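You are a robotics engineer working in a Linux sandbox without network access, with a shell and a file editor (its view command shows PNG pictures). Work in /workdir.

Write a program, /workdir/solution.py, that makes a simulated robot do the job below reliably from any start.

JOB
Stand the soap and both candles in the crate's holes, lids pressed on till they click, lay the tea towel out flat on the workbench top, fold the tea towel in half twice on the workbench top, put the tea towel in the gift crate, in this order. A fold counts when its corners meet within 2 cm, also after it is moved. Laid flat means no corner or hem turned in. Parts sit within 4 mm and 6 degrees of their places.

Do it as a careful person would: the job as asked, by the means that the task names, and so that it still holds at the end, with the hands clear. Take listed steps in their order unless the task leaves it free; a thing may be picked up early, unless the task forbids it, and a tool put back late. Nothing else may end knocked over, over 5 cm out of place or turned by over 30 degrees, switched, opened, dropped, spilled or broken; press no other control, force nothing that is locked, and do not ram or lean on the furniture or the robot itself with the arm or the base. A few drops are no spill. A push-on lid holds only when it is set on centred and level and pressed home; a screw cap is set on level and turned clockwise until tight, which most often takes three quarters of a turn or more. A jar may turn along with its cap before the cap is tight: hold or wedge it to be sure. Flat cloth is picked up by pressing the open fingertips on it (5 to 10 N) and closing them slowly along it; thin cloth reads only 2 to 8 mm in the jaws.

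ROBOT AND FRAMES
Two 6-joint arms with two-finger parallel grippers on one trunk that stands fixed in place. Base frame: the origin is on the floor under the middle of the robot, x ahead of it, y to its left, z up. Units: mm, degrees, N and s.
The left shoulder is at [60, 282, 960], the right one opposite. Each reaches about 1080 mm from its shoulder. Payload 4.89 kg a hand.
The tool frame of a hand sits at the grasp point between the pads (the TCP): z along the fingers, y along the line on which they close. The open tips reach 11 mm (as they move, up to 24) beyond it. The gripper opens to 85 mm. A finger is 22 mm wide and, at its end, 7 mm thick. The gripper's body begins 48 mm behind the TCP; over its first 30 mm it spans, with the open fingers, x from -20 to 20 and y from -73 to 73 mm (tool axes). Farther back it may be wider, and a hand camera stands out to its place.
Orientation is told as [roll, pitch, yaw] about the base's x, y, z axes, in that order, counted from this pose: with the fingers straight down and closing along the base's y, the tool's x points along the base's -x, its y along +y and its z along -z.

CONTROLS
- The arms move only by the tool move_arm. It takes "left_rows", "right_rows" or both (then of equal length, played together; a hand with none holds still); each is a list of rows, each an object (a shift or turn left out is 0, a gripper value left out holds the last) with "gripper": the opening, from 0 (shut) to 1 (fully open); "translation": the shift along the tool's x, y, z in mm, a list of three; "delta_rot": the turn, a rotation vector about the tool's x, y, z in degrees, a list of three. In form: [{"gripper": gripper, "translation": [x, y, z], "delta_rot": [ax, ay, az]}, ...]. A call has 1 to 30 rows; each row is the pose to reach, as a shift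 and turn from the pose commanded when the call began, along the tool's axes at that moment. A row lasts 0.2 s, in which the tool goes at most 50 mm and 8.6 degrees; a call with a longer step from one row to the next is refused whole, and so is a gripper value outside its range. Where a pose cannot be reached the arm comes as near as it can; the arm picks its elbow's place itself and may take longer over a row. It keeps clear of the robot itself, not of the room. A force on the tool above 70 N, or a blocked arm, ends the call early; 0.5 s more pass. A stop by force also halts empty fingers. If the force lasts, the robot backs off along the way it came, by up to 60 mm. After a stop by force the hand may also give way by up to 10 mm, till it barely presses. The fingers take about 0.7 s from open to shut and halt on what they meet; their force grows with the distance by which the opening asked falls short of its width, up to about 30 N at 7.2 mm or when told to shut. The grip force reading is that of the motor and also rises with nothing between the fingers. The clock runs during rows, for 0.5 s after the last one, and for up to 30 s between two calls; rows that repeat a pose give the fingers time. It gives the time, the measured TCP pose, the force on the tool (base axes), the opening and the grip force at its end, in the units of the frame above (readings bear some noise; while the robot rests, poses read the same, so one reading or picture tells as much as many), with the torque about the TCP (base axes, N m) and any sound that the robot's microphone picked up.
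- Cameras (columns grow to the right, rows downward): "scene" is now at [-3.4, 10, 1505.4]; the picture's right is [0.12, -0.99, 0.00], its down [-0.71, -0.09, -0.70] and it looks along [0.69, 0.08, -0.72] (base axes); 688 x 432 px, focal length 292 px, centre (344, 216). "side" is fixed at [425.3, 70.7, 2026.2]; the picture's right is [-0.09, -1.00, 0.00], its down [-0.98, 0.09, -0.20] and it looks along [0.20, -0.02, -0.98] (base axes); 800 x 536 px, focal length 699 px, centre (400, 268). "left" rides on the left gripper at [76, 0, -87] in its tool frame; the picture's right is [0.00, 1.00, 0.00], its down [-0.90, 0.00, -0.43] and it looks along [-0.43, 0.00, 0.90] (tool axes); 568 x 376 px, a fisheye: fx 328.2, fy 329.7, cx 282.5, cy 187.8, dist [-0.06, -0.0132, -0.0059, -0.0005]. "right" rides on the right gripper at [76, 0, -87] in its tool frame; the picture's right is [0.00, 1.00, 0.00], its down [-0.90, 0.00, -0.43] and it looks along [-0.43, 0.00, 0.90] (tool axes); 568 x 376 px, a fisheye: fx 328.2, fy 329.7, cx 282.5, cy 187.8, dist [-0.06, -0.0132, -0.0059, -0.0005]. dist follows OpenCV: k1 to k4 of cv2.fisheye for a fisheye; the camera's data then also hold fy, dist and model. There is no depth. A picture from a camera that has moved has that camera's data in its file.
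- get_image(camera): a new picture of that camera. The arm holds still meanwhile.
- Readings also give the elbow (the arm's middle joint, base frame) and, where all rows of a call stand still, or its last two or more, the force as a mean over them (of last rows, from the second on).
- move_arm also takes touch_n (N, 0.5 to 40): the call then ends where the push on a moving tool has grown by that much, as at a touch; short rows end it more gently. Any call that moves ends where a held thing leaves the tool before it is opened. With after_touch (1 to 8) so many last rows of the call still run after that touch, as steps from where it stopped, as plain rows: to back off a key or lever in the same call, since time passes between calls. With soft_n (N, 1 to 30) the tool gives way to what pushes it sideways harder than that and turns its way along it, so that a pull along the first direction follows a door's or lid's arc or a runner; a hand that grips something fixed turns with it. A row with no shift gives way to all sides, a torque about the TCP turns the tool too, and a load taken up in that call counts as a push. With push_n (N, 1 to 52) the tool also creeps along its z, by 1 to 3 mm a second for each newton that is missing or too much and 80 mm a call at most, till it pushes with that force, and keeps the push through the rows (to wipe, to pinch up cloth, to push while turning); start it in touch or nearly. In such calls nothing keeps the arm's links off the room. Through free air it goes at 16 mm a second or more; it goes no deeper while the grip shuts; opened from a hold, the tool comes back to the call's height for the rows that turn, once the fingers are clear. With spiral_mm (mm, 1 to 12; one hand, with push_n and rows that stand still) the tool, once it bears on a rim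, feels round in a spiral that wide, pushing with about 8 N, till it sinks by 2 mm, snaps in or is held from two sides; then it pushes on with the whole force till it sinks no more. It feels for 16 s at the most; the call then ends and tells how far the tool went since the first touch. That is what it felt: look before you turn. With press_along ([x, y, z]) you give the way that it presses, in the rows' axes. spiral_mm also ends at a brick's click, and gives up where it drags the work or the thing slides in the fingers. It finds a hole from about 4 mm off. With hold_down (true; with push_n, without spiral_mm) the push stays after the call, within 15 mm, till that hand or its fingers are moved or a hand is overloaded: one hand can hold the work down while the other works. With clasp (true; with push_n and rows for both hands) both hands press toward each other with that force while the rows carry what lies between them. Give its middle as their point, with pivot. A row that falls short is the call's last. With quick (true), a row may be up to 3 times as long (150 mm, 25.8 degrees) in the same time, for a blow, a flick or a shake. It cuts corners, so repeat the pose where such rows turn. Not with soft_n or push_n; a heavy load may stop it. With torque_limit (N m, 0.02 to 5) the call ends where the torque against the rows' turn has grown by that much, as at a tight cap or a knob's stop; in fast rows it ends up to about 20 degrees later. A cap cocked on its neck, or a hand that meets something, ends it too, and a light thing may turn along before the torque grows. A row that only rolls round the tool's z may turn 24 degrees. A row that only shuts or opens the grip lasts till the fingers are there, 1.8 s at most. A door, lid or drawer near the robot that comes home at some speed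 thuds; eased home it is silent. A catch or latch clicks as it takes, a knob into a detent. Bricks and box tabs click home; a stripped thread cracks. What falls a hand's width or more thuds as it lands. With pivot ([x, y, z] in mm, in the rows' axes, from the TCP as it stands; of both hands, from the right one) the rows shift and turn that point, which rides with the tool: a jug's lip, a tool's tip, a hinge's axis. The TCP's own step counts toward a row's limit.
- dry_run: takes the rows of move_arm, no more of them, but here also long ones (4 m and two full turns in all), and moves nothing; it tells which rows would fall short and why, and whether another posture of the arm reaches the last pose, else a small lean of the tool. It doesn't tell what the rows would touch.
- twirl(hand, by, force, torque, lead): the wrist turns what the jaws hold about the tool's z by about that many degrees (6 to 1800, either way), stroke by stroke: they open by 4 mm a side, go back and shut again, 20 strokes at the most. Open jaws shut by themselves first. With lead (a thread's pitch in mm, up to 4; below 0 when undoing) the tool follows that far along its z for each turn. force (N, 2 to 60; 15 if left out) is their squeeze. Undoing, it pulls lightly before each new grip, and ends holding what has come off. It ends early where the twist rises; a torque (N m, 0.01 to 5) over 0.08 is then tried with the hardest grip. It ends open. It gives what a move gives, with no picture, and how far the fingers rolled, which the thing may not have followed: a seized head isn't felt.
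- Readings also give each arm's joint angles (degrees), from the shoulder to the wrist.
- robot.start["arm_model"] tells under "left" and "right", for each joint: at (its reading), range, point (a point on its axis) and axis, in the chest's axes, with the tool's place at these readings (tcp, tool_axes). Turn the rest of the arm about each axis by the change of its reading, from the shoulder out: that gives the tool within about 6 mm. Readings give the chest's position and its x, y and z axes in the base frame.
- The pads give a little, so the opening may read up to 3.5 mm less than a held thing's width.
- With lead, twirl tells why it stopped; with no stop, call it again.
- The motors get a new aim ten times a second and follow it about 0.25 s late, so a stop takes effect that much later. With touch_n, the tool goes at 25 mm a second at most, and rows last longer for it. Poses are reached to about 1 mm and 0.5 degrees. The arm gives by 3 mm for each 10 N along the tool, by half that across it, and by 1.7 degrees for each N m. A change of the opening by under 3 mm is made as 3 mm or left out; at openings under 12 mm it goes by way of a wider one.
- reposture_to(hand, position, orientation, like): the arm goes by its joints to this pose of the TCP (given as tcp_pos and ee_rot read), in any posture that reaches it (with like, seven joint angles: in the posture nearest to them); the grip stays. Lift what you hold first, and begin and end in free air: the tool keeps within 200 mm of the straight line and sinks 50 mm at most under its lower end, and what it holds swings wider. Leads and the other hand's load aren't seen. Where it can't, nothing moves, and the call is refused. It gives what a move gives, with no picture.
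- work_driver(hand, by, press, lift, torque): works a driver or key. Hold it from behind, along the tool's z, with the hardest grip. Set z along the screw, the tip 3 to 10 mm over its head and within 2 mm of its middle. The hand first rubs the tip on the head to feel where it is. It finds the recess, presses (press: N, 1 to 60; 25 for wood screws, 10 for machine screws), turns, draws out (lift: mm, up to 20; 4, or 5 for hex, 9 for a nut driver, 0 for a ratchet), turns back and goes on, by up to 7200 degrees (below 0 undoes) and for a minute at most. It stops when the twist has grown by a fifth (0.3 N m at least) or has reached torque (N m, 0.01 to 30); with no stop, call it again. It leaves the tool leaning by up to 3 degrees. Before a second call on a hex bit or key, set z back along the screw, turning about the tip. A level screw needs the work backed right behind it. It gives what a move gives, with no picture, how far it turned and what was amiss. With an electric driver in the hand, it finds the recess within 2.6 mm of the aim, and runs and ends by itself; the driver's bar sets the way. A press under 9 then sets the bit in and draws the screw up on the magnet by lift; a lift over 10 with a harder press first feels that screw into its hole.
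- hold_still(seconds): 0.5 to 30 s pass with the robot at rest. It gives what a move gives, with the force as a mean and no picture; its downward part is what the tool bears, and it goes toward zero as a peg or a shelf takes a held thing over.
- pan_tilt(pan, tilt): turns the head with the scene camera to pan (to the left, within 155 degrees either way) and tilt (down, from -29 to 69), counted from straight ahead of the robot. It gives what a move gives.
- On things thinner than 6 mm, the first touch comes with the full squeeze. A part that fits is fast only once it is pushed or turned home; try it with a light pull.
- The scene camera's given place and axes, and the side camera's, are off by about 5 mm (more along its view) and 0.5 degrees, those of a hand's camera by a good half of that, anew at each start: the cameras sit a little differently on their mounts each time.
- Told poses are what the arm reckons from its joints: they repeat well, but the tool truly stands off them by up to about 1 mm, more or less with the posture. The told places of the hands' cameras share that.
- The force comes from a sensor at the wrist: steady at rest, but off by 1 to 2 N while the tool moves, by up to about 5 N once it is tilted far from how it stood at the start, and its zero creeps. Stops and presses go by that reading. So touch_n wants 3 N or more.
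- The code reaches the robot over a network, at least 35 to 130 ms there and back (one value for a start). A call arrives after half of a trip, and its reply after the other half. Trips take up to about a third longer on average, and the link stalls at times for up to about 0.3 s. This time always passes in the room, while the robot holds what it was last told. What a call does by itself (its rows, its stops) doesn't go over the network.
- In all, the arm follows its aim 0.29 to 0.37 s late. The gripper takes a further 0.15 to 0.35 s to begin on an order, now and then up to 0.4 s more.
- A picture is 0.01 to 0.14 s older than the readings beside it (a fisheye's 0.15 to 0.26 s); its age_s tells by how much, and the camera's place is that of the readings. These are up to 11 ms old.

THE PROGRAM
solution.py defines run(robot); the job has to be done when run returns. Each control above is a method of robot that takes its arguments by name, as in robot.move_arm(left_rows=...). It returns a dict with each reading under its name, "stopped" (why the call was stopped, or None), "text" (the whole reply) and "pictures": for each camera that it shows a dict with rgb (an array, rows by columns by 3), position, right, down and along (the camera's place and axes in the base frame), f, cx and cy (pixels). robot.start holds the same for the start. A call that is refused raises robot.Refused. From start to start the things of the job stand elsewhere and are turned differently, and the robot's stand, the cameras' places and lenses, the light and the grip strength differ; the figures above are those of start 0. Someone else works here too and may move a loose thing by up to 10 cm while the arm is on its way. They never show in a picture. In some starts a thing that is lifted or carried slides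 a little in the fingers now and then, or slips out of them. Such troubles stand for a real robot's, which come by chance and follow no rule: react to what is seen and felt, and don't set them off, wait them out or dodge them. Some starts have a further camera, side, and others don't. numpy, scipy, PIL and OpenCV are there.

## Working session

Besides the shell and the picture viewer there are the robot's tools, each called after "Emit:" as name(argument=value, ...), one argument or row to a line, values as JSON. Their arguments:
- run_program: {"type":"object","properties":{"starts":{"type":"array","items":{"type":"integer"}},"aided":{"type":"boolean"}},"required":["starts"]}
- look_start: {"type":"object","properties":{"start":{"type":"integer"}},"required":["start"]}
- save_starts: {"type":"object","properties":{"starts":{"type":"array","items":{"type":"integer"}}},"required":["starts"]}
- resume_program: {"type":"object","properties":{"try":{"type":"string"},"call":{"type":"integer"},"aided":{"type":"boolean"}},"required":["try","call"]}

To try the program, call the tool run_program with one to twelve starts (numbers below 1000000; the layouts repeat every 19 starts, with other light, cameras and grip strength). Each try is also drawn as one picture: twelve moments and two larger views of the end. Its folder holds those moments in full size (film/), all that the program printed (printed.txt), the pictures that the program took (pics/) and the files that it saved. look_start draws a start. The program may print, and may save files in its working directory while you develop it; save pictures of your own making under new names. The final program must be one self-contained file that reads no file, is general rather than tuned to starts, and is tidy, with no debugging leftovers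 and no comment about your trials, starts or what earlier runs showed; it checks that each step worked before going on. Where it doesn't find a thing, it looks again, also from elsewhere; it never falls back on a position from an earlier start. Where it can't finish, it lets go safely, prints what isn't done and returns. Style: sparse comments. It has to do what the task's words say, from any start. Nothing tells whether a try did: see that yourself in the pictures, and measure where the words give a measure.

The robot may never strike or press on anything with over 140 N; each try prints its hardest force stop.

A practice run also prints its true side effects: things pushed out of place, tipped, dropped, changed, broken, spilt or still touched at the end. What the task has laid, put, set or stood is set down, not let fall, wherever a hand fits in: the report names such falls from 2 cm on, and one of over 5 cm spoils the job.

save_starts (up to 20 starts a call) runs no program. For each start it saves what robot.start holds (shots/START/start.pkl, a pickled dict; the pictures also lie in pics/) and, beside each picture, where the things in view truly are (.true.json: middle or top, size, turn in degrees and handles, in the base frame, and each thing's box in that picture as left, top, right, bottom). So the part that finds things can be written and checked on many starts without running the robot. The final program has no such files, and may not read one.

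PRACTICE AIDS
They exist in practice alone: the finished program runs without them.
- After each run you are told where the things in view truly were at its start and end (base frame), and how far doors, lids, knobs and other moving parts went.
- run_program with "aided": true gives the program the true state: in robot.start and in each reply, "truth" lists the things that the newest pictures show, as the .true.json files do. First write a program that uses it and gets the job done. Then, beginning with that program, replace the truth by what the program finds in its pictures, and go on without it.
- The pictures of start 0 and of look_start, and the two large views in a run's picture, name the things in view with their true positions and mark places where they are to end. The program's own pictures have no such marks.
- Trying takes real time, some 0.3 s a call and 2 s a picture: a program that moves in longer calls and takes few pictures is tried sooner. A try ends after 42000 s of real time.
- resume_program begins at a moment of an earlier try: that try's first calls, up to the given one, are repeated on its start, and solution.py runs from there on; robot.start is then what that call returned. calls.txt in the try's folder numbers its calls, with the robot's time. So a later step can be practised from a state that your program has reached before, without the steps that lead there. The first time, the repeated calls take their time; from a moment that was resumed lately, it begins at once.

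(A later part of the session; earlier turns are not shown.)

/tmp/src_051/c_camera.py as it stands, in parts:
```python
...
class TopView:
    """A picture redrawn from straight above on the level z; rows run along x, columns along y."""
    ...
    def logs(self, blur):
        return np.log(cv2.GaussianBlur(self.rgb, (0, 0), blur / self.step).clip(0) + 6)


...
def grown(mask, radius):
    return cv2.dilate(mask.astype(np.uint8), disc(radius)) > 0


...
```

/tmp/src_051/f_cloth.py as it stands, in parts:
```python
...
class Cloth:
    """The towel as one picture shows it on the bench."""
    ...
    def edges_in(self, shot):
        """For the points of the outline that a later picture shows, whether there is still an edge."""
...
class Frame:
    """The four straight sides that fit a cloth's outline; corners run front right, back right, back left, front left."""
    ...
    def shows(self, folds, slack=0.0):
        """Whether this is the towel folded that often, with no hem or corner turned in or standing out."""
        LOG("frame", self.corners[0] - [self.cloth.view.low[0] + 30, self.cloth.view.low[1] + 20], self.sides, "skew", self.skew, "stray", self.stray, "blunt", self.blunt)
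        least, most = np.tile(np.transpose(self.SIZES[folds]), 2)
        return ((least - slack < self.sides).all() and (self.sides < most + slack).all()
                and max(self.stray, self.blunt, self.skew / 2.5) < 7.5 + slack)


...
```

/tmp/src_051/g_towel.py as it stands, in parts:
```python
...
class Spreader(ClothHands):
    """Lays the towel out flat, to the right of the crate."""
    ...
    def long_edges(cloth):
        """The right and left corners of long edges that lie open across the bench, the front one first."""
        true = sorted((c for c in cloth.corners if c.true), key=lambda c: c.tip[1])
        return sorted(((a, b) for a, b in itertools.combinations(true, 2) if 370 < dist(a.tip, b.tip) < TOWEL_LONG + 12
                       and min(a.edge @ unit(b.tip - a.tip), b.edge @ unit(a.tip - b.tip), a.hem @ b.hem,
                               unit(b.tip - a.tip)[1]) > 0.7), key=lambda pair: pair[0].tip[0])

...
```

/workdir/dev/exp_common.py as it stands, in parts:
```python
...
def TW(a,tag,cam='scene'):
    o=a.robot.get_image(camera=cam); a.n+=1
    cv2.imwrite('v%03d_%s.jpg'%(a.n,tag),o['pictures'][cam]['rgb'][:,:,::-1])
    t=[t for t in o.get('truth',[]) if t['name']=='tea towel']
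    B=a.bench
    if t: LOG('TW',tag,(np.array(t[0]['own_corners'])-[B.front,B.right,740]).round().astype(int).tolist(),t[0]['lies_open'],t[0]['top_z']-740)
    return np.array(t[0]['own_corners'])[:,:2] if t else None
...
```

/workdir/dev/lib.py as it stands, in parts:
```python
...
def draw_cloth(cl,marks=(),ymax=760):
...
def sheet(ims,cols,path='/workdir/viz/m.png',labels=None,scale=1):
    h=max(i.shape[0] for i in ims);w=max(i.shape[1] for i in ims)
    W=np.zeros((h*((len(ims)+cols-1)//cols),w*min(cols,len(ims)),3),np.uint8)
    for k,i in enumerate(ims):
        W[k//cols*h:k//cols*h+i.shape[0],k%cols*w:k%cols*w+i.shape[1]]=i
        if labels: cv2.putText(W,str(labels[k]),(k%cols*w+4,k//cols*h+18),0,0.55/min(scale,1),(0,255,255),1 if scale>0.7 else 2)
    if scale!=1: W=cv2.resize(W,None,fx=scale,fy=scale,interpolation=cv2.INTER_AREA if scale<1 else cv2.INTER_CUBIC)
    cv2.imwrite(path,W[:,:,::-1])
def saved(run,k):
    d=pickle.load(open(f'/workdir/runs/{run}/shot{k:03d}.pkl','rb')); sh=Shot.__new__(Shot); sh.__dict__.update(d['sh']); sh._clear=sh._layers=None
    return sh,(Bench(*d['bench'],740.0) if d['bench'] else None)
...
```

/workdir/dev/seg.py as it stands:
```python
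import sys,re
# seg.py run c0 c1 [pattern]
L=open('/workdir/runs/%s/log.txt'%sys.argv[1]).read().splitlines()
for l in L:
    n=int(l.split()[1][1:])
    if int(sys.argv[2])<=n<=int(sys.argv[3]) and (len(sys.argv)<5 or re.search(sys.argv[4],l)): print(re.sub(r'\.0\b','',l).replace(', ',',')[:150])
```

```bash
cd /workdir; cat > dev/g2.py <<'E'
import sys,re,glob,ast,numpy as np
def cs(l): return np.array(ast.literal_eval(l[l.index('[['):l.index(']]')+2]),float)
for d in sorted(glob.glob('/workdir/runs/%s_start*'%sys.argv[1])):
    L=open(d+'/log.txt').read().splitlines()
    for i,l in enumerate(L):
        if ' TW stood' in l:
            seq=[[m for m in L[:i] if ' TW survey' in m][-1]]+[m for m in L[i:i+12] if ' TW ' in m][:5]
            c0=cs(seq[0]); o=np.argsort(c0[:,0])
            if c0[o[-1],0]<200: continue
            fr=sorted(o[:2],key=lambda k:c0[k,1]); bk=sorted(o[2:],key=lambda k:c0[k,1])
            print(d[-2:],l.split()[1],[m.split(' ',3)[3] for m in L[:i] if m.split()[2]=='line'][-1])
            y0=c0[bk,1].mean()
            for m in seq:
                c=cs(m)-[0,y0,0]; print('    %-7s'%m.split()[3],'front',str(c[fr].astype(int).tolist()).replace(' ',''),'back',str(c[bk].astype(int).tolist()).replace(' ',''))
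E
python3 dev/g2.py 052
```

```text
19 c728 90 (0, 0) (0, 0) (0, -10, (0, 0))
    survey  front [[-29,7,-8],[-25,8,4]] back [[285,0,1],[291,0,1]]
    stood   front [[1,17,35],[1,16,30]] back [[285,0,1],[291,0,1]]
    pinch   front [[9,15,31],[9,16,30]] back [[285,0,1],[290,0,1]]
    hung    front [[125,11,137],[126,12,137]] back [[285,0,1],[290,0,1]]
    down    front [[257,10,32],[259,10,32]] back [[291,0,1],[296,0,2]]
    survey  front [[290,6,9],[296,8,9]] back [[292,0,1],[296,1,2]]
20 c231 90 (0, 0) (0, 0) (0, -10, (0, 0))
    survey  front [[-31,3,-6],[-32,7,-11]] back [[291,-1,3],[291,1,1]]
    stood   front [[12,9,42],[1,9,34]] back [[291,-1,3],[291,1,1]]
    pinch   front [[16,7,45],[4,9,33]] back [[280,-9,3],[279,-7,1]]
    hung    front [[125,3,155],[122,7,137]] back [[282,-7,3],[281,-7,1]]
    down    front [[255,5,47],[253,7,29]] back [[285,-11,3],[284,-9,1]]
    survey  front [[312,3,1],[306,5,5]] back [[285,-11,3],[284,-9,1]]
20 c381 90 (0, 0) (0, 0) (0, -10, (0, 0))
    survey  front [[-28,-3,-9],[-30,1,-14]] back [[293,-1,3],[292,1,1]]
    stood   front [[10,9,42],[5,9,37]] back [[293,-1,3],[292,1,1]]
    pinch   front [[12,7,38],[9,9,33]] back [[289,15,3],[288,17,1]]
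    hung    front [[126,7,148],[127,9,141]] back [[289,15,3],[288,17,1]]
    down    front [[260,5,39],[259,9,34]] back [[290,15,3],[289,15,1]]
    survey  front [[299,1,7],[293,11,8]] back [[292,15,3],[290,15,1]]
20 c658 90 (0, 0) (0, 0) (0, -10, (0, 0))
    survey  front [[-30,-1,-10],[-32,15,-7]] back [[294,-3,1],[287,3,8]]
    stood   front [[9,13,39],[8,31,43]] back [[294,-3,1],[287,3,9]]
    pinch   front [[10,9,35],[13,27,40]] back [[293,-3,1],[287,3,8]]
    hung    front [[126,7,142],[126,25,149]] back [[293,-3,1],[287,3,9]]
    down    front [[258,9,36],[258,27,43]] back [[304,-3,1],[298,3,9]]
    survey  front [[314,9,7],[312,13,3]] back [[303,-3,1],[298,1,4]]
20 c845 90 (0, 0) (0, 0) (0, -10, (0, 0))
    survey  front [[-34,-2,-7],[-25,-2,3]] back [[292,0,1],[300,0,1]]
    stood   front [[4,12,44],[9,12,39]] back [[292,0,1],[300,0,1]]
    pinch   front [[12,12,40],[13,12,40]] back [[292,0,1],[296,-2,2]]
    hung    front [[129,14,151],[130,16,152]] back [[292,0,1],[296,-2,2]]
    down    front [[265,18,42],[265,20,43]] back [[306,-2,1],[311,-4,2]]
    survey  front [[306,8,13],[317,10,2]] back [[306,-2,1],[311,-2,2]]
22 c532 90 (0, 0) (0, 0) (0, -10, (0, 0))
    survey  front [[-28,-1,-1],[-22,1,-10]] back [[296,-1,2],[302,1,1]]
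    stood   front [[12,9,40],[2,9,35]] back [[296,-1,2],[302,1,1]]
    pinch   front [[12,7,40],[8,9,33]] back [[282,3,2],[288,5,1]]
    hung    front [[130,9,150],[130,11,141]] back [[282,3,2],[288,5,1]]
    down    front [[266,11,42],[266,13,33]] back [[284,3,4],[288,5,1]]
    survey  front [[310,7,1],[294,7,9]] back [[286,3,2],[290,3,1]]
26 c232 90 (0, 0) (0, 10) (0, -10, (0, 10))
    survey  front [[-32,5,-5],[-28,8,-11]] back [[292,0,1],[294,0,2]]
    stood   front [[8,13,39],[4,16,36]] back [[292,0,1],[294,0,2]]
    pinch   front [[12,12,37],[9,15,33]] back [[292,0,1],[294,1,2]]
    hung    front [[126,9,148],[126,12,142]] back [[292,0,1],[294,1,2]]
    down    front [[259,9,38],[259,12,33]] back [[296,1,1],[298,2,2]]
    survey  front [[301,2,4],[293,6,7]] back [[296,1,1],[298,2,2]]
27 c870 90 (0, 0) (0, 0) (0, -10, (0, 0))
    survey  front [[-26,2,-1],[-36,13,-8]] back [[300,0,5],[286,0,11]]
    stood   front [[12,11,34],[8,22,37]] back [[292,-8,5],[274,-7,10]]
    pinch   front [[8,13,34],[10,24,36]] back [[290,-5,5],[272,-5,10]]
    hung    front [[130,14,144],[130,26,148]] back [[290,-5,5],[272,-5,10]]
    down    front [[268,16,35],[266,28,39]] back [[290,-6,1],[274,-5,8]]
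    survey  front [[302,16,5],[310,21,7]] back [[292,-7,4],[276,-6,9]]
28 c232 90 (0, 0) (0, 0) (0, -10, (0, 0))
    survey  front [[-28,-8,1],[-26,-4,-11]] back [[300,-8,1],[280,8,1]]
    stood   front [[10,0,39],[4,2,36]] back [[300,-8,1],[280,8,1]]
    pinch   front [[12,0,39],[10,2,34]] back [[292,-8,1],[274,8,1]]
    hung    front [[128,0,150],[128,2,142]] back [[292,-8,1],[274,8,1]]
    down    front [[264,4,43],[264,6,36]] back [[298,-6,1],[278,8,0]]
    survey  front [[312,-2,1],[300,0,10]] back [[302,-8,1],[282,8,1]]
28 c806 90 (0, 0) (0, 0) (0, -10, (0, 0))
    survey  front [[-26,0,1],[-28,6,-10]] back [[296,0,1],[300,0,5]]
    stood   front [[20,20,38],[6,18,37]] back [[296,0,1],[300,0,5]]
    pinch   front [[12,14,41],[10,18,35]] back [[292,-2,1],[294,-2,3]]
    hung    front [[128,16,152],[130,18,144]] back [[292,-2,1],[294,-2,3]]
    down    front [[262,18,45],[264,22,37]] back [[302,-4,1],[304,-4,3]]
    survey  front [[316,8,1],[306,10,7]] back [[300,-2,1],[304,-4,3]]
28 c966 90 (0, 0) (0, 0) (0, -10, (0, 0))
    survey  front [[-24,0,-12],[-22,0,0]] back [[296,-2,1],[304,2,1]]
    stood   front [[2,6,36],[2,6,39]] back [[296,-2,1],[304,2,1]]
    pinch   front [[10,6,34],[12,8,40]] back [[292,-4,1],[296,-4,2]]
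    hung    front [[132,14,145],[132,16,152]] back [[292,-4,1],[296,-4,2]]
    down    front [[268,18,35],[266,18,42]] back [[310,-4,1],[314,-2,2]]
    survey  front [[306,16,15],[328,18,6]] back [[310,-2,1],[314,-2,2]]
29 c257 90 (0, 0) (0, 10) (0, -10, (0, 10))
    survey  front [[-32,-1,-3],[-28,1,-6]] back [[290,-1,4],[296,1,6]]
    stood   front [[10,21,38],[4,17,34]] back [[290,-1,4],[296,1,6]]
    pinch   front [[12,18,38],[10,16,32]] back [[288,0,5],[292,-1,4]]
    hung    front [[128,19,148],[128,16,140]] back [[288,0,5],[292,-1,4]]
    down    front [[262,21,41],[262,19,34]] back [[298,5,11],[300,2,10]]
    survey  front [[254,10,21],[240,6,12]] back [[304,4,7],[306,2,6]]
```

```bash
cd /workdir; cat dev/tv2.py; cd dev; python3 tv2.py 4 0.7 052_start20:242,392,669,856 052_start22:543 052_start27:881 052_start28:817,977
```

```text
from lib import *
# tv2.py cols scale run:k,k  -> top views with a 50 mm grid (x -50..350 up, y from y0)
ims=[];L=[]
y0=int(os.environ.get('Y0',170)); y1=int(os.environ.get('Y1',530)); x1=int(os.environ.get('X1',350))
for a in sys.argv[3:]:
    run,ks=a.split(':')
    for k in ks.split(','):
        sh,B=saved(run,int(k))
        v=TopView(sh,(B.front-50,B.right+y0),(B.front+x1,B.right+y1),741,0.5)
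        im=v.rgb.clip(0,255).astype(np.uint8).copy(); im[~v.seen]//=2
        for x in range(0,x1,50): im[(x+50)*2,::6]=(0,0,255)
        for y in range(-(-y0//50)*50,y1,50): im[::6,(y-y0)*2]=(0,0,255)
        ims.append(np.ascontiguousarray(im[::-1,::-1])); L.append(run[4:]+' '+k)
sheet(ims,int(sys.argv[1]),labels=L,scale=float(sys.argv[2]))
```

View /workdir/viz/m.png

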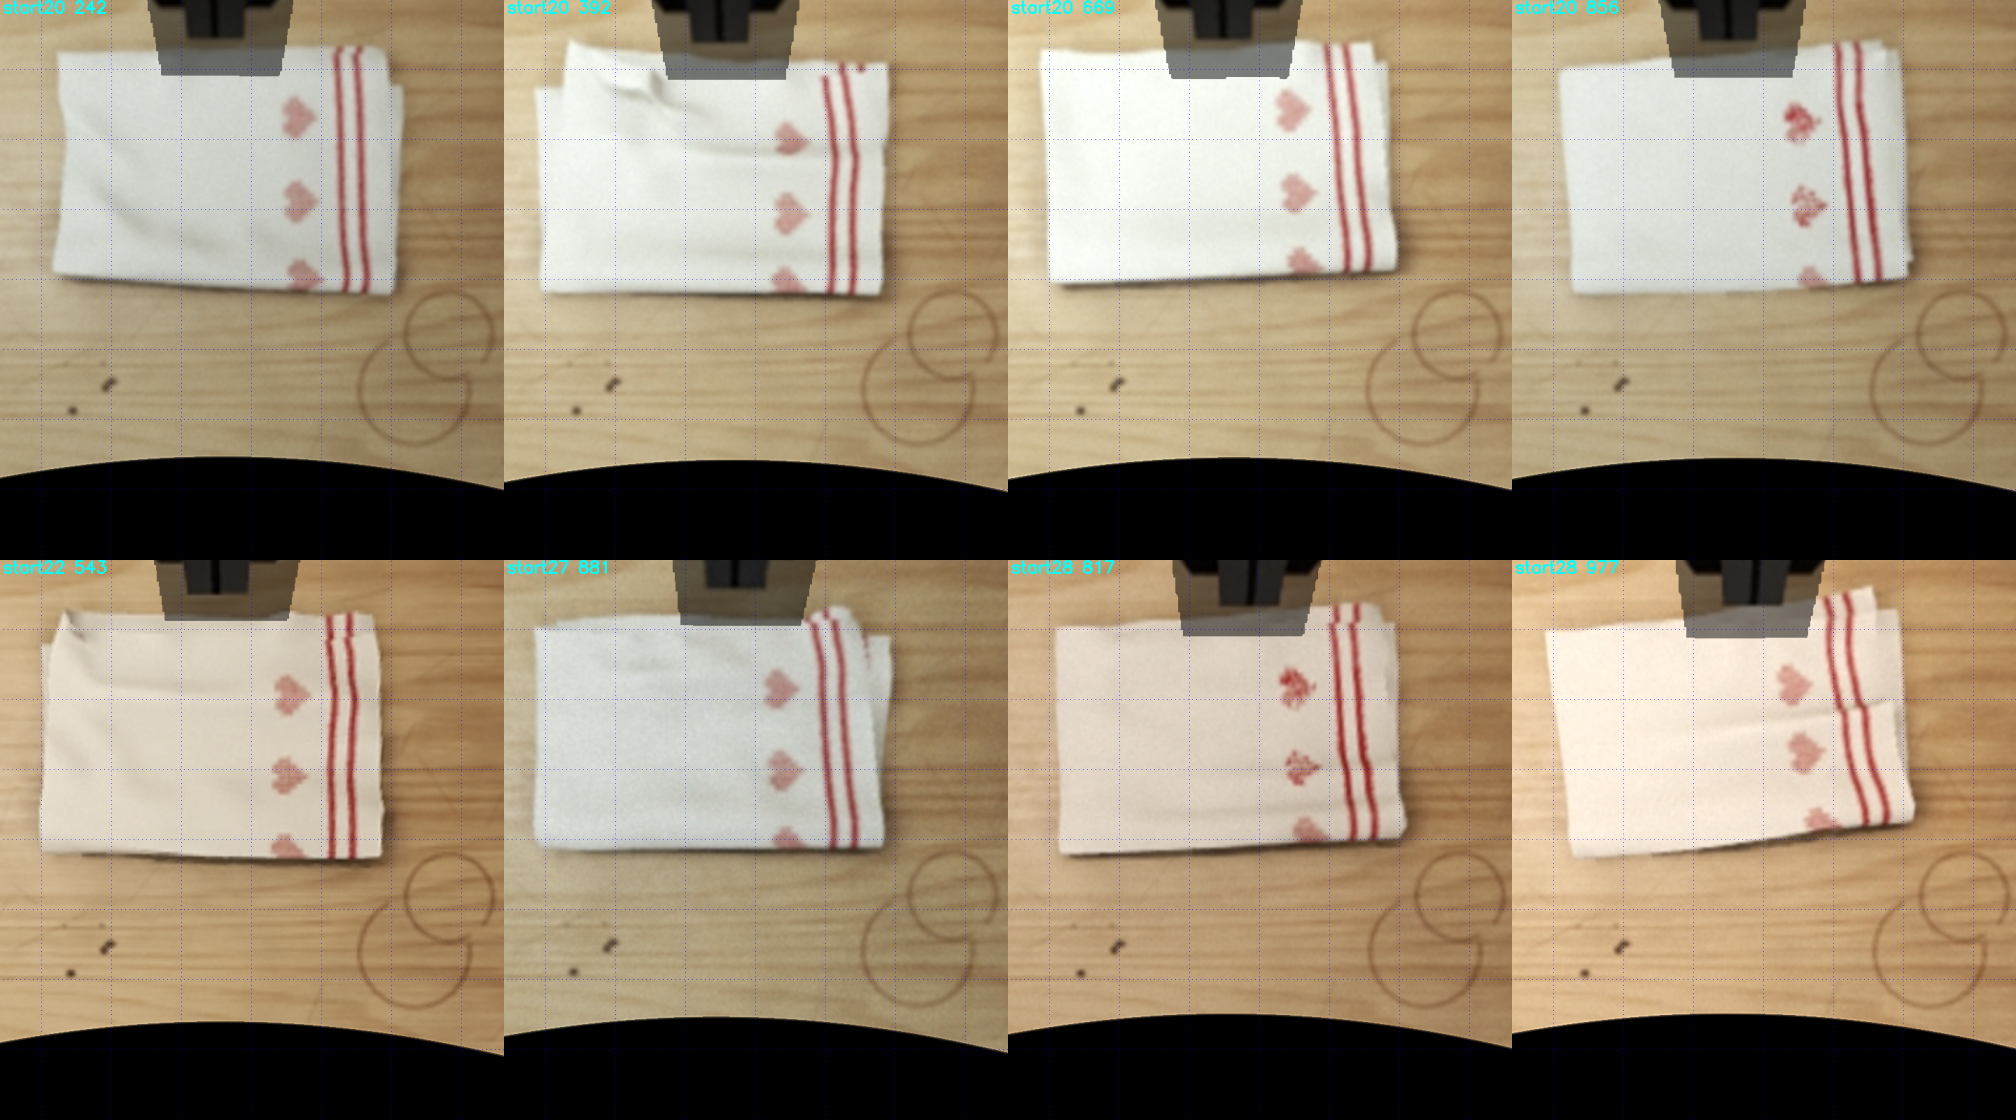

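```bash
cd /workdir; for s in 26 28 29 19 20; do grep -B4 -A1 "edges" runs/052_start$s/log.txt | grep -E "edges|edge |bring" | tail -3; done; cat dev/lib.py; ls runs/052_start26/shot2[67]*
```

```text
593 c265 edge [-0.6, -1.1] 88.6 2.9
593 c265 bring [0.0, 0.0]
610 c273 edges 743 0.6
2149 c933 edges 940 1.0
2208 c958 edge [3.8, -7.4] 90.5 3.2
2217 c963 edges 1208 1.0
666 c290 edge [-0.9, -3.0] 89.9 8.4
666 c290 bring [0.0, 0.0]
679 c298 edges 736 0.4
1811 c761 edge [-1.1, -1.2] 88.8 1.0
1811 c761 bring [0.0, 0.0]
1832 c769 edges 839 0.7
2007 c842 edges 1225 0.9
2054 c859 edges 548 1.0
2137 c894 edges 779 0.8
import glob,json,pickle,sys,os
sys.path.insert(0,'/workdir/dev')
exec(''.join(open(f).read() for f in sorted(glob.glob('/workdir/src/[a-z]_*.py'))))
from room import things
def rot_of(r): return Rotation.from_euler('xyz',r,degrees=True).as_matrix()@FINGERS_DOWN
def start_shot(s,cam):
    st=pickle.load(open(f'/workdir/shots/{s}/start.pkl','rb'))
    poses={h:(np.array(st[h+'_tcp_pos']),rot_of(st[h+'_ee_rot'])) for h in HANDS}
    return Shot(st['pictures'][cam],poses,{h:st[h+'_finger_gap'] for h in HANDS},cam if cam in HANDS else None)
def true_bench(s):
    b=[t for t in things(s%19) if t['name']=='workbench top'][0]['top']
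    return Bench(b[0]-229.5,b[1]-590,740.0)
def file_shot(path,gap=85):
    c=json.load(open(path.replace('.png','.json'))); c['rgb']=cv2.imread(path)[:,:,::-1].copy()
    cam=path.split('_')[-1][:-4]
    if cam not in HANDS: return Shot(c)
    A=np.column_stack([c[k] for k in('right','down','along')]); M=np.array([[0,1,0],[-.9025,0,-.4307],[-.4307,0,.9025]]).T
    R=A@M.T; p=np.array(c['position'])-R@[76,0,-87]
    return Shot(c,{cam:(p,R)},{cam:gap},cam)
def draw_cloth(cl,marks=(),ymax=760):
    v=cl.view; im=v.rgb.clip(0,255).astype(np.uint8).copy(); im[~cl.seen]//=2
    f=lambda p:tuple(int(round(t)) for t in ((np.array(p[:2])-v.low)/v.step)[::-1])
    if cl.found:
        for p,r in zip(cl.outline[::2],cl.real[::2]): cv2.circle(im,f(p),0,(0,160,0) if r else (255,0,255))
        for c in cl.corners:
            cv2.circle(im,f(c.tip),5,(0,0,255) if c.true else (255,255,0),1)
            if c.true:
                cv2.line(im,f(c.tip),f(c.tip+c.hem*c.hem_run),(255,0,0)); cv2.line(im,f(c.tip),f(c.tip+c.edge*c.edge_run),(0,0,255))
    for m in marks: cv2.drawMarker(im,f(m),(0,255,255),0,8)
    return np.ascontiguousarray(im[:,:ymax][::-1,::-1])
def sheet(ims,cols,path='/workdir/viz/m.png',labels=None,scale=1):
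    h=max(i.shape[0] for i in ims);w=max(i.shape[1] for i in ims)
    W=np.zeros((h*((len(ims)+cols-1)//cols),w*min(cols,len(ims)),3),np.uint8)
    for k,i in enumerate(ims):
        W[k//cols*h:k//cols*h+i.shape[0],k%cols*w:k%cols*w+i.shape[1]]=i
        if labels: cv2.putText(W,str(labels[k]),(k%cols*w+4,k//cols*h+18),0,0.55/min(scale,1),(0,255,255),1 if scale>0.7 else 2)
    if scale!=1: W=cv2.resize(W,None,fx=scale,fy=scale,interpolation=cv2.INTER_AREA if scale<1 else cv2.INTER_CUBIC)
    cv2.imwrite(path,W[:,:,::-1])
def saved(run,k):
    d=pickle.load(open(f'/workdir/runs/{run}/shot{k:03d}.pkl','rb')); sh=Shot.__new__(Shot); sh.__dict__.update(d['sh']); sh._clear=sh._layers=None
    return sh,(Bench(*d['bench'],740.0) if d['bench'] else None)
def true_crate(s):
    c=[t for t in things(s%19) if t['name']=='gift crate' and 'centre' in t][0]; return Crate(c['centre'][:2],c['yaw'])
runs/052_start26/shot264.pkl
runs/052_start26/shot268.pkl
runs/052_start26/shot272.pkl
runs/052_start26/shot273.pkl
runs/052_start26/shot276.pkl
```

```bash
cd /workdir/dev; cat > ed.py <<'E'
from lib import *
ims=[];L=[]
for run,k0,ks in (('052_start26',264,(272,273)),('052_start29',289,(297,298))):
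    sh,B=saved(run,k0); cl=Cloth(sh,B)
    def crop(im): return np.ascontiguousarray(im[:230,200:620][::-1,::-1])
    ims.append(crop(draw_cloth(cl,ymax=9999)[::-1,::-1])); L.append(k0)
    for k in ks:
        s2,_=saved(run,k); v=TopView(s2,*cl.extent); im=v.rgb.clip(0,255).astype(np.uint8).copy(); im[~v.seen]//=2
        for p in cl.outline[cl.real][::3]: cv2.circle(im,tuple(int(t) for t in (p-v.low)[::-1]),0,(0,255,0))
        ims.append(crop(im)); e=cl.edges_in(s2); L.append('%d %d %.2f'%(k,len(e),e.mean()))
sheet(ims,3,labels=L,scale=1.4)
E
python3 ed.py
```

```text
(no output)
```

View /workdir/viz/m.png

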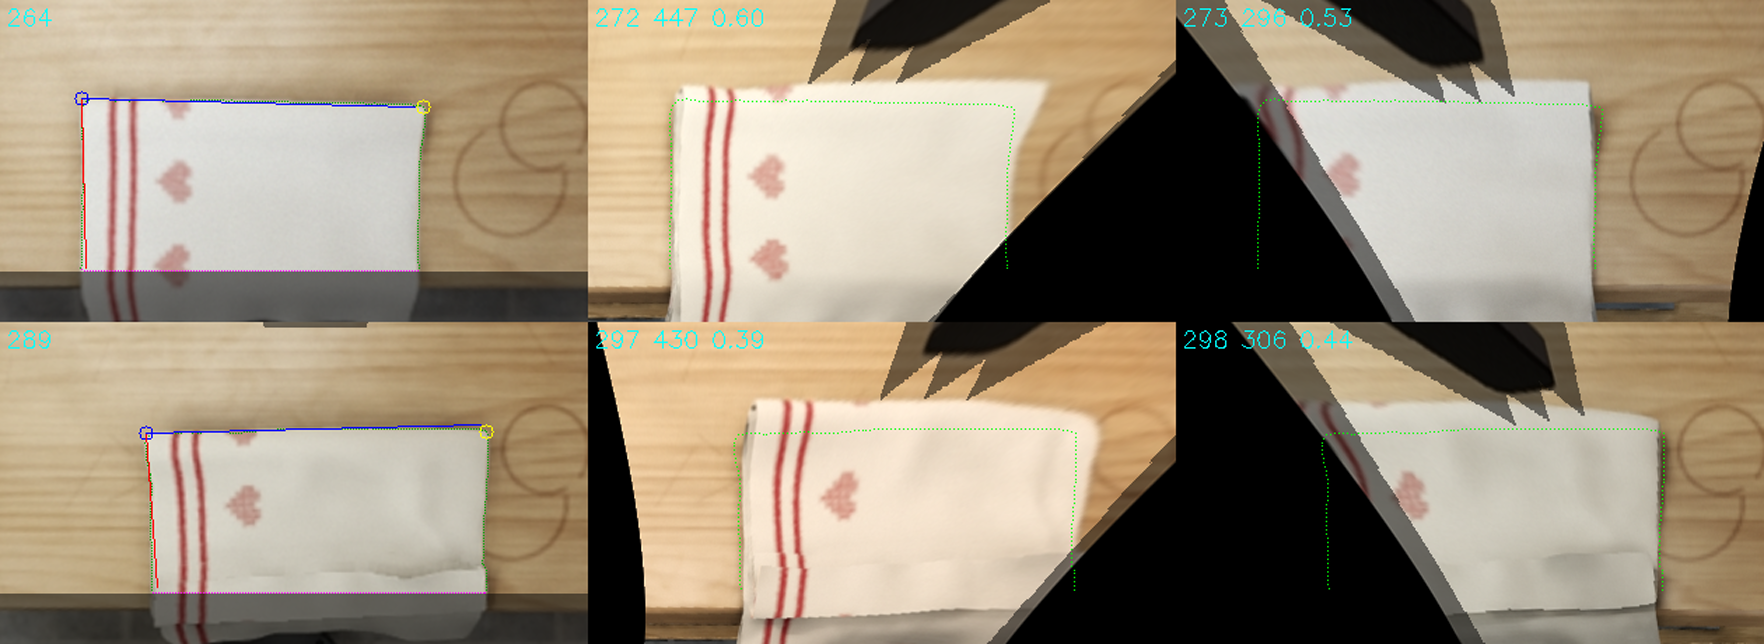

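```bash
cd /workdir/dev; cat > fl.py <<'E'
from lib import *
import re,ast
ims=[];L=[]
for d in sorted(glob.glob('/workdir/runs/0[45][0-9]_start*')):
    if d[-11:-8]<'049' or not os.path.exists(d+'/log.txt'): continue
    T=open(d+'/log.txt').read().splitlines()
    for i,l in enumerate(T):
        w=l.split(' ',3)
        if w[2]=='frame' and i:
            s=ast.literal_eval(re.findall(r'\[[^\]]*\]',l)[1])
            if not (150<s[0]<182 and 225<s[1]<260) or 'survey' not in T[i-1]: continue
            k=int(w[1][1:])-1
            sh,B=saved(d.split('/')[-1],k); cl=Cloth(sh,B); F=Frame(cl)
            lg=cl.view.logs(1.0)[...,0]
            dark=cv2.morphologyEx(lg,cv2.MORPH_BLACKHAT,np.ones((11,1),np.uint8))
            ok=~(grown(cl.red>0.1,2)|grown(~(cl.mask&cl.seen),12))
            im=np.clip(dark*ok*255/0.08,0,255).astype(np.uint8); im[~ok]=40
            m=(F.corners.mean(0)-cl.view.low).astype(int); im=np.pad(im,150)[m[0]+50:m[0]+250,m[1]+10:m[1]+290][::-1,::-1]
            ims.append(np.dstack([im]*3)); 
            cols=ok.sum(0)>60; mx=(dark*ok)[:,cols].max(0)
            L.append('%s %d %.3f %.3f'%(d[-10:-8]+'/'+d[-2:],k,*np.percentile(mx,[30,60])))
sheet(ims,6,labels=L)
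E
python3 fl.py
```

```text
(no output)
```

View /workdir/viz/m.png

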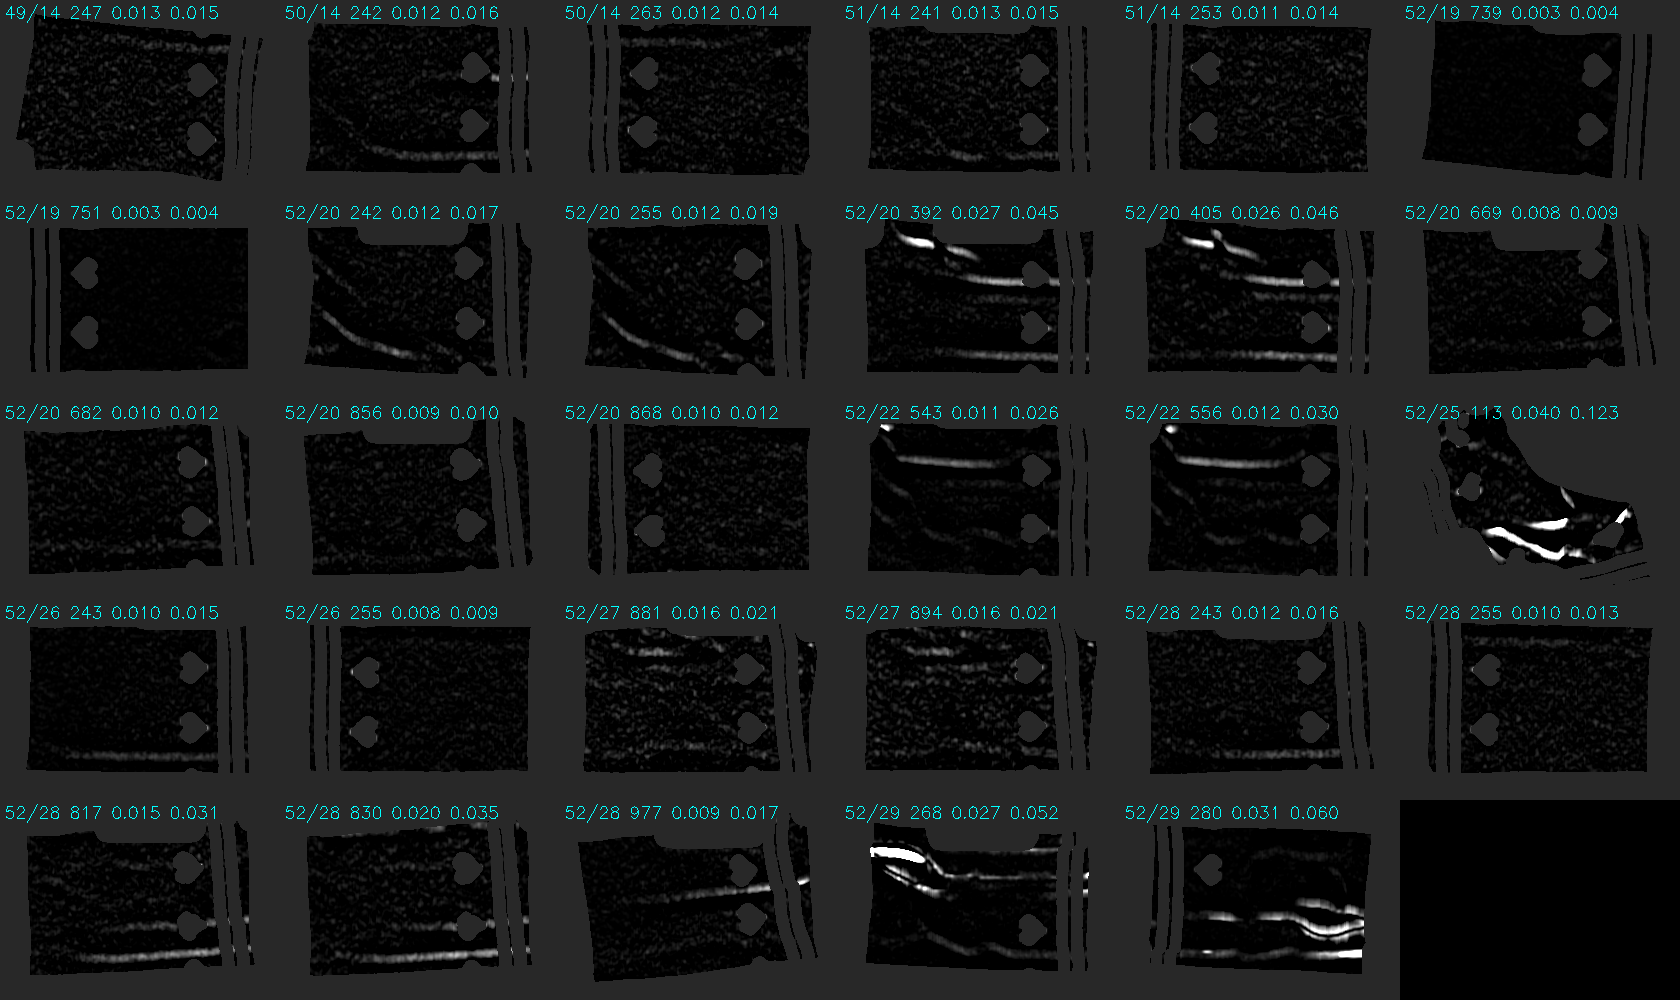

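```bash
cd /workdir; python3 dev/seg.py 052_start19 752 790 | cut -c1-150; python3 dev/seg.py 052_start20 869 915 "TW|line" | cut -c1-150; cat dev/f1.py; python3 dev/f1.py 052 | cut -c1-190
```

```text
1793 c752 TW survey [[43,538,2],[48,539,1],[49,533,9],[44,531,9]] 0.3 15
1793 c752 frame [45.1,300] [164.1,240.1,166.1,240.2] skew 2.2 stray 1.5 blunt 2.4
1804 c756 wiped [[0.9,-0,4.2],[1.2,-0.7,3.3]] [[2,0,5],[1,-1,6]]
1811 c761 TW survey [[-22,537,-23],[-19,537,-22],[-33,533,-1],[-34,530,-13]] 0.3 14
1811 c761 edge [-1.1,-1.2] 88.8 1
1811 c761 bring [0,0]
1821 c764 slide [0.2,-0] 0
1821 c764 line 90 (0,0) (0,0) (36,0,(0,-10))
1832 c769 edges 839 0.7
1847 c773 TW stood [[0,536,34],[-18,529,7],[25,530,49],[12,522,47]] 0.2 51
1850 c775 TW pinch [[-1,531,37],[-16,529,10],[19,530,51],[11,522,48]] 0.2 52
1862 c778 TW hung [[328,908,214],[327,768,40],[313,904,241],[316,887,233]] 0.1 243
1862 c778 [4.8,6]
1868 c780 TW down [[186,908,30],[315,768,12],[190,904,60],[187,887,53]] 0.2 62
1889 c788 TW packed [[156,903,7],[316,768,10],[142,903,19],[133,888,16]] 0.2 33
1889 c788 frame [150.6,88.6] [153.3,244.4,146.5,222] skew 0.8 stray 15.1 blunt 5.9
2083 c869 TW survey [[54,438,12],[42,438,2],[50,448,2],[54,448,1]] 0.3 18
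2102 c878 TW survey [[-32,438,3],[-35,438,-14],[-27,450,-13],[-23,448,-13]] 0.3 18
2129 c889 line 90 (0,0) (0,0) (36,24,(0,-10))
2151 c898 TW stood [[19,436,39],[18,432,44],[6,444,40],[0,444,31]] 0.2 51
2154 c900 TW pinch [[14,436,41],[15,430,49],[11,444,39],[7,444,29]] 0.2 51
2167 c903 TW hung [[254,850,232],[250,844,236],[256,858,227],[261,858,218]] 0.1 242
2173 c905 TW down [[111,850,49],[107,844,54],[111,858,43],[115,858,33]] 0.2 59
2194 c913 TW packed [[95,858,20],[83,854,7],[88,862,7],[95,860,7]] 0.3 20
import sys,re,glob,ast,numpy as np
def cs(l): return np.array(ast.literal_eval(l[l.index('[['):l.index(']]')+2]),float)
for d in sorted(glob.glob('/workdir/runs/%s_start*'%sys.argv[1])):
    L=open(d+'/log.txt').read().splitlines()
    for i,l in enumerate(L):
        if ' TW survey' in l: last=l
        if l.split()[2]=='frame': fr=l
        if ' TW pinch' in l and float(last.split()[-2])>0.9:
            a,b=cs(last),cs(l); o=sorted(range(4),key=lambda k:(a[k,0]>170,a[k,1])); sh=(b-a)[o]
            e=cs(next(x for x in L[i:] if ' TW survey' in x))[o]
            f0=ast.literal_eval(fr[fr.index('['):fr.index(']')+1])
            print(d[-2:],l.split()[1],'z',a[o,2].astype(int).tolist(),'top',last.split()[-1],'FRcorner err',(f0-a[o[0],:2]).round().tolist(),'dy front',sh[:2,1].tolist(),'back',sh[2:,1].tolist(),'gaps',L[i+2].split(' ',2)[2][:10],'res',(e[0]-e[1])[:2].tolist(),(e[2]-e[3])[:2].tolist())
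19 c699 z [1, 6, 1, 12] top 12.0 FRcorner err [-3.0, -4.0] dy front [17.0, -19.0] back [17.0, -20.0] gaps [2.4, 2.4] res [7.0, 1.0] [7.0, 0.0]
20 c202 z [4, 1, 1, 1] top 4.0 FRcorner err [-0.0, -4.0] dy front [18.0, -18.0] back [16.0, -24.0] gaps [2.4, 2.0] res [2.0, -4.0] [1.0, 0.0]
20 c352 z [1, 1, 1, 1] top 4.0 FRcorner err [-0.0, -4.0] dy front [18.0, -18.0] back [16.0, -24.0] gaps [2.4, 2.0] res [3.0, -4.0] [2.0, 0.0]
20 c519 z [1, 1, 1, 1] top 10.0 FRcorner err [-0.0, -5.0] dy front [22.0, -30.0] back [18.0, -22.0] gaps [1.6, 2.4] res [2.0, 4.0] [-1.0, 4.0]
20 c629 z [1, 3, 5, 5] top 10.0 FRcorner err [2.0, -6.0] dy front [26.0, -20.0] back [18.0, -22.0] gaps [2.4, 9.2] res [-1.0, 16.0] [-6.0, 6.0]
20 c816 z [5, 4, 1, 4] top 6.0 FRcorner err [2.0, -4.0] dy front [16.0, -16.0] back [18.0, -20.0] gaps [2.4, 2.0] res [10.0, 2.0] [9.0, -2.0]
22 c503 z [6, 3, 1, 2] top 9.0 FRcorner err [-5.0, -4.0] dy front [12.0, -18.0] back [18.0, -22.0] gaps [2.4, 2.4] res [-2.0, 0.0] [-6.0, 0.0]
23 c301 z [2, 2, 15, 5] top 15.0 FRcorner err [-3.0, 1.0] dy front [17.0, -21.0] back [18.0, -22.0] gaps [2.0, 2.0] res [-8.0, -6.0] [-14.0, 0.0]
24 c751 z [13, 1, 1, 7] top 13.0 FRcorner err [-3.0, -4.0] dy front [18.0, -20.0] back [14.0, -14.0] gaps [2.1, 1.6] res [18.0, -6.0] [16.0, -4.0]
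26 c202 z [2, 1, 1, 1] top 4.0 FRcorner err [-2.0, -1.0] dy front [20.0, -18.0] back [19.0, -21.0] gaps [2.3, 2.3] res [0.0, -2.0] [2.0, 0.0]
27 c688 z [1, 1, 1, 1] top 8.0 FRcorner err [-1.0, -4.0] dy front [16.0, -23.0] back [21.0, -22.0] gaps [2.0, 2.0] res [-6.0, -1.0] [-20.0, 3.0]
27 c841 z [2, 1, 7, 4] top 8.0 FRcorner err [-2.0, -5.0] dy front [35.0, -23.0] back [16.0, -22.0] gaps [2.4, 2.4] res [-12.0, 11.0] [-14.0, 2.0]
28 c203 z [1, 3, 1, 13] top 13.0 FRcorner err [-4.0, -1.0] dy front [18.0, -18.0] back [18.0, -24.0] gaps [2.3, 2.3] res [2.0, -4.0] [20.0, -14.0]
28 c593 z [8, 1, 1, 4] top 8.0 FRcorner err [-4.0, -5.0] dy front [14.0, -20.0] back [18.0, -24.0] gaps TW survey  res [-4.0, -434.0] [-6.0, -404.0]
28 c686 z [1, 1, 6, 1] top 14.0 FRcorner err [-1.0, -3.0] dy front [32.0, -20.0] back [22.0, -34.0] gaps TW survey  res [-24.0, -420.0] [-26.0, -394.0]
28 c777 z [9, 1, 5, 5] top 9.0 FRcorner err [-4.0, -5.0] dy front [18.0, -18.0] back [18.0, -26.0] gaps [2.3, 2.1] res [4.0, -4.0] [4.0, 0.0]
28 c937 z [1, 2, 1, 4] top 7.0 FRcorner err [-4.0, -4.0] dy front [16.0, -24.0] back [18.0, -22.0] gaps [2.3, 2.1] res [8.0, -2.0] [10.0, 4.0]
29 c227 z [6, 1, 1, 1] top 8.0 FRcorner err [-4.0, -2.0] dy front [19.0, -18.0] back [17.0, -23.0] gaps [2.4, 2.4] res [-2.0, -2.0] [-6.0, -2.0]
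```

```bash
cd /workdir/dev; cat > le.py <<'E'
from lib import *
import re,ast
ims=[];L=[]
for d in sorted(glob.glob('/workdir/runs/052_start*')):
    T=open(d+'/log.txt').read().splitlines(); out=[]
    for i,l in enumerate(T):
        w=l.split(' ',3)
        if w[2]=='frame' and i and 'survey' in T[i-1]:
            s=np.array(ast.literal_eval(re.findall(r'\[[^\]]*\]',l)[1]))
            if not (270<s[0]<345 and 430<s[1]<500): continue
            k=int(w[1][1:])-1
            sh,B=saved(d.split('/')[-1],k); cl=Cloth(sh,B); F=Frame(cl)
            globals()['LOG']=lambda *a:0
            if F.shows(0): continue
            e=Spreader.long_edges(cl)
            out.append('%d:%s'%(k,'/'.join('%d'%(a.tip[0]-B.front) for a,b in e)))
            if len(ims)<20 and len(out) in (1,3): ims.append(draw_cloth(cl)[70:,60:]); L.append(d[-2:]+' '+out[-1])
    print(d[-2:],' '.join(out))
sheet(ims,4,labels=L,scale=0.66)
E
python3 le.py
```

```text
Traceback (most recent call last):
  File "/workdir/dev/le.py", line 14, in <module>
    if F.shows(0): continue
       ~~~~~~~^^^
  File "<string>", line 1590, in shows
NameError: name 'LOG' is not defined
```

View /workdir/viz/m.png

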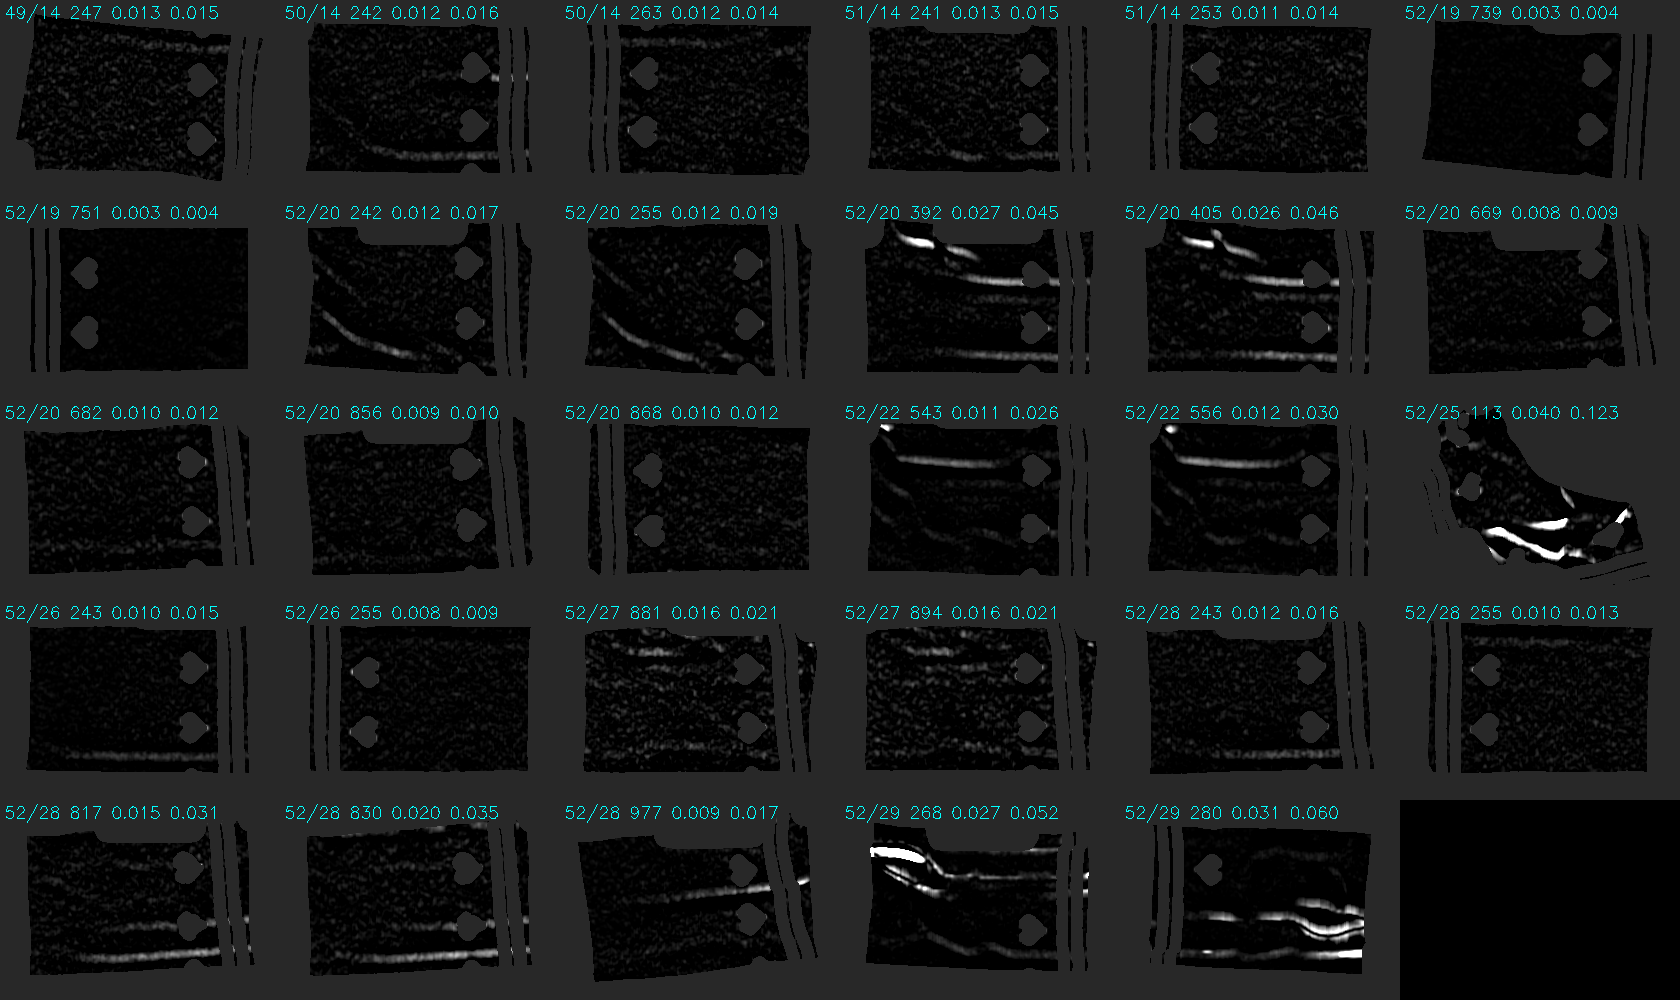

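```bash
cd /workdir/dev; sed -i 's/^from room import things/from room import things\nLOG=lambda *a:None/' lib.py; python3 le.py
```

```text
19 525:
20 
21 515:13 557:11 597:13/341 637:13 719:17 761:32/340 812:27/335 852:31/337 935:13
22 182:26/336 224:30/340 275:30/339 315:28/339 703:45/337 745:36/335
23 523:31/342 567:26/336
24 815:
25 403:24/335 445:28/336 500:30/339 542:31/338 615:28/334 657:30/337 714:31/339 754:30/338 913:28/338 953:28/338
26 730:11 770:28/339 819:30/339 861:30/339
27 576:16 627:16
28 534:42
29 168:13/339 517:50 557: 719:42 759:46 799:44 839:46
30 
```

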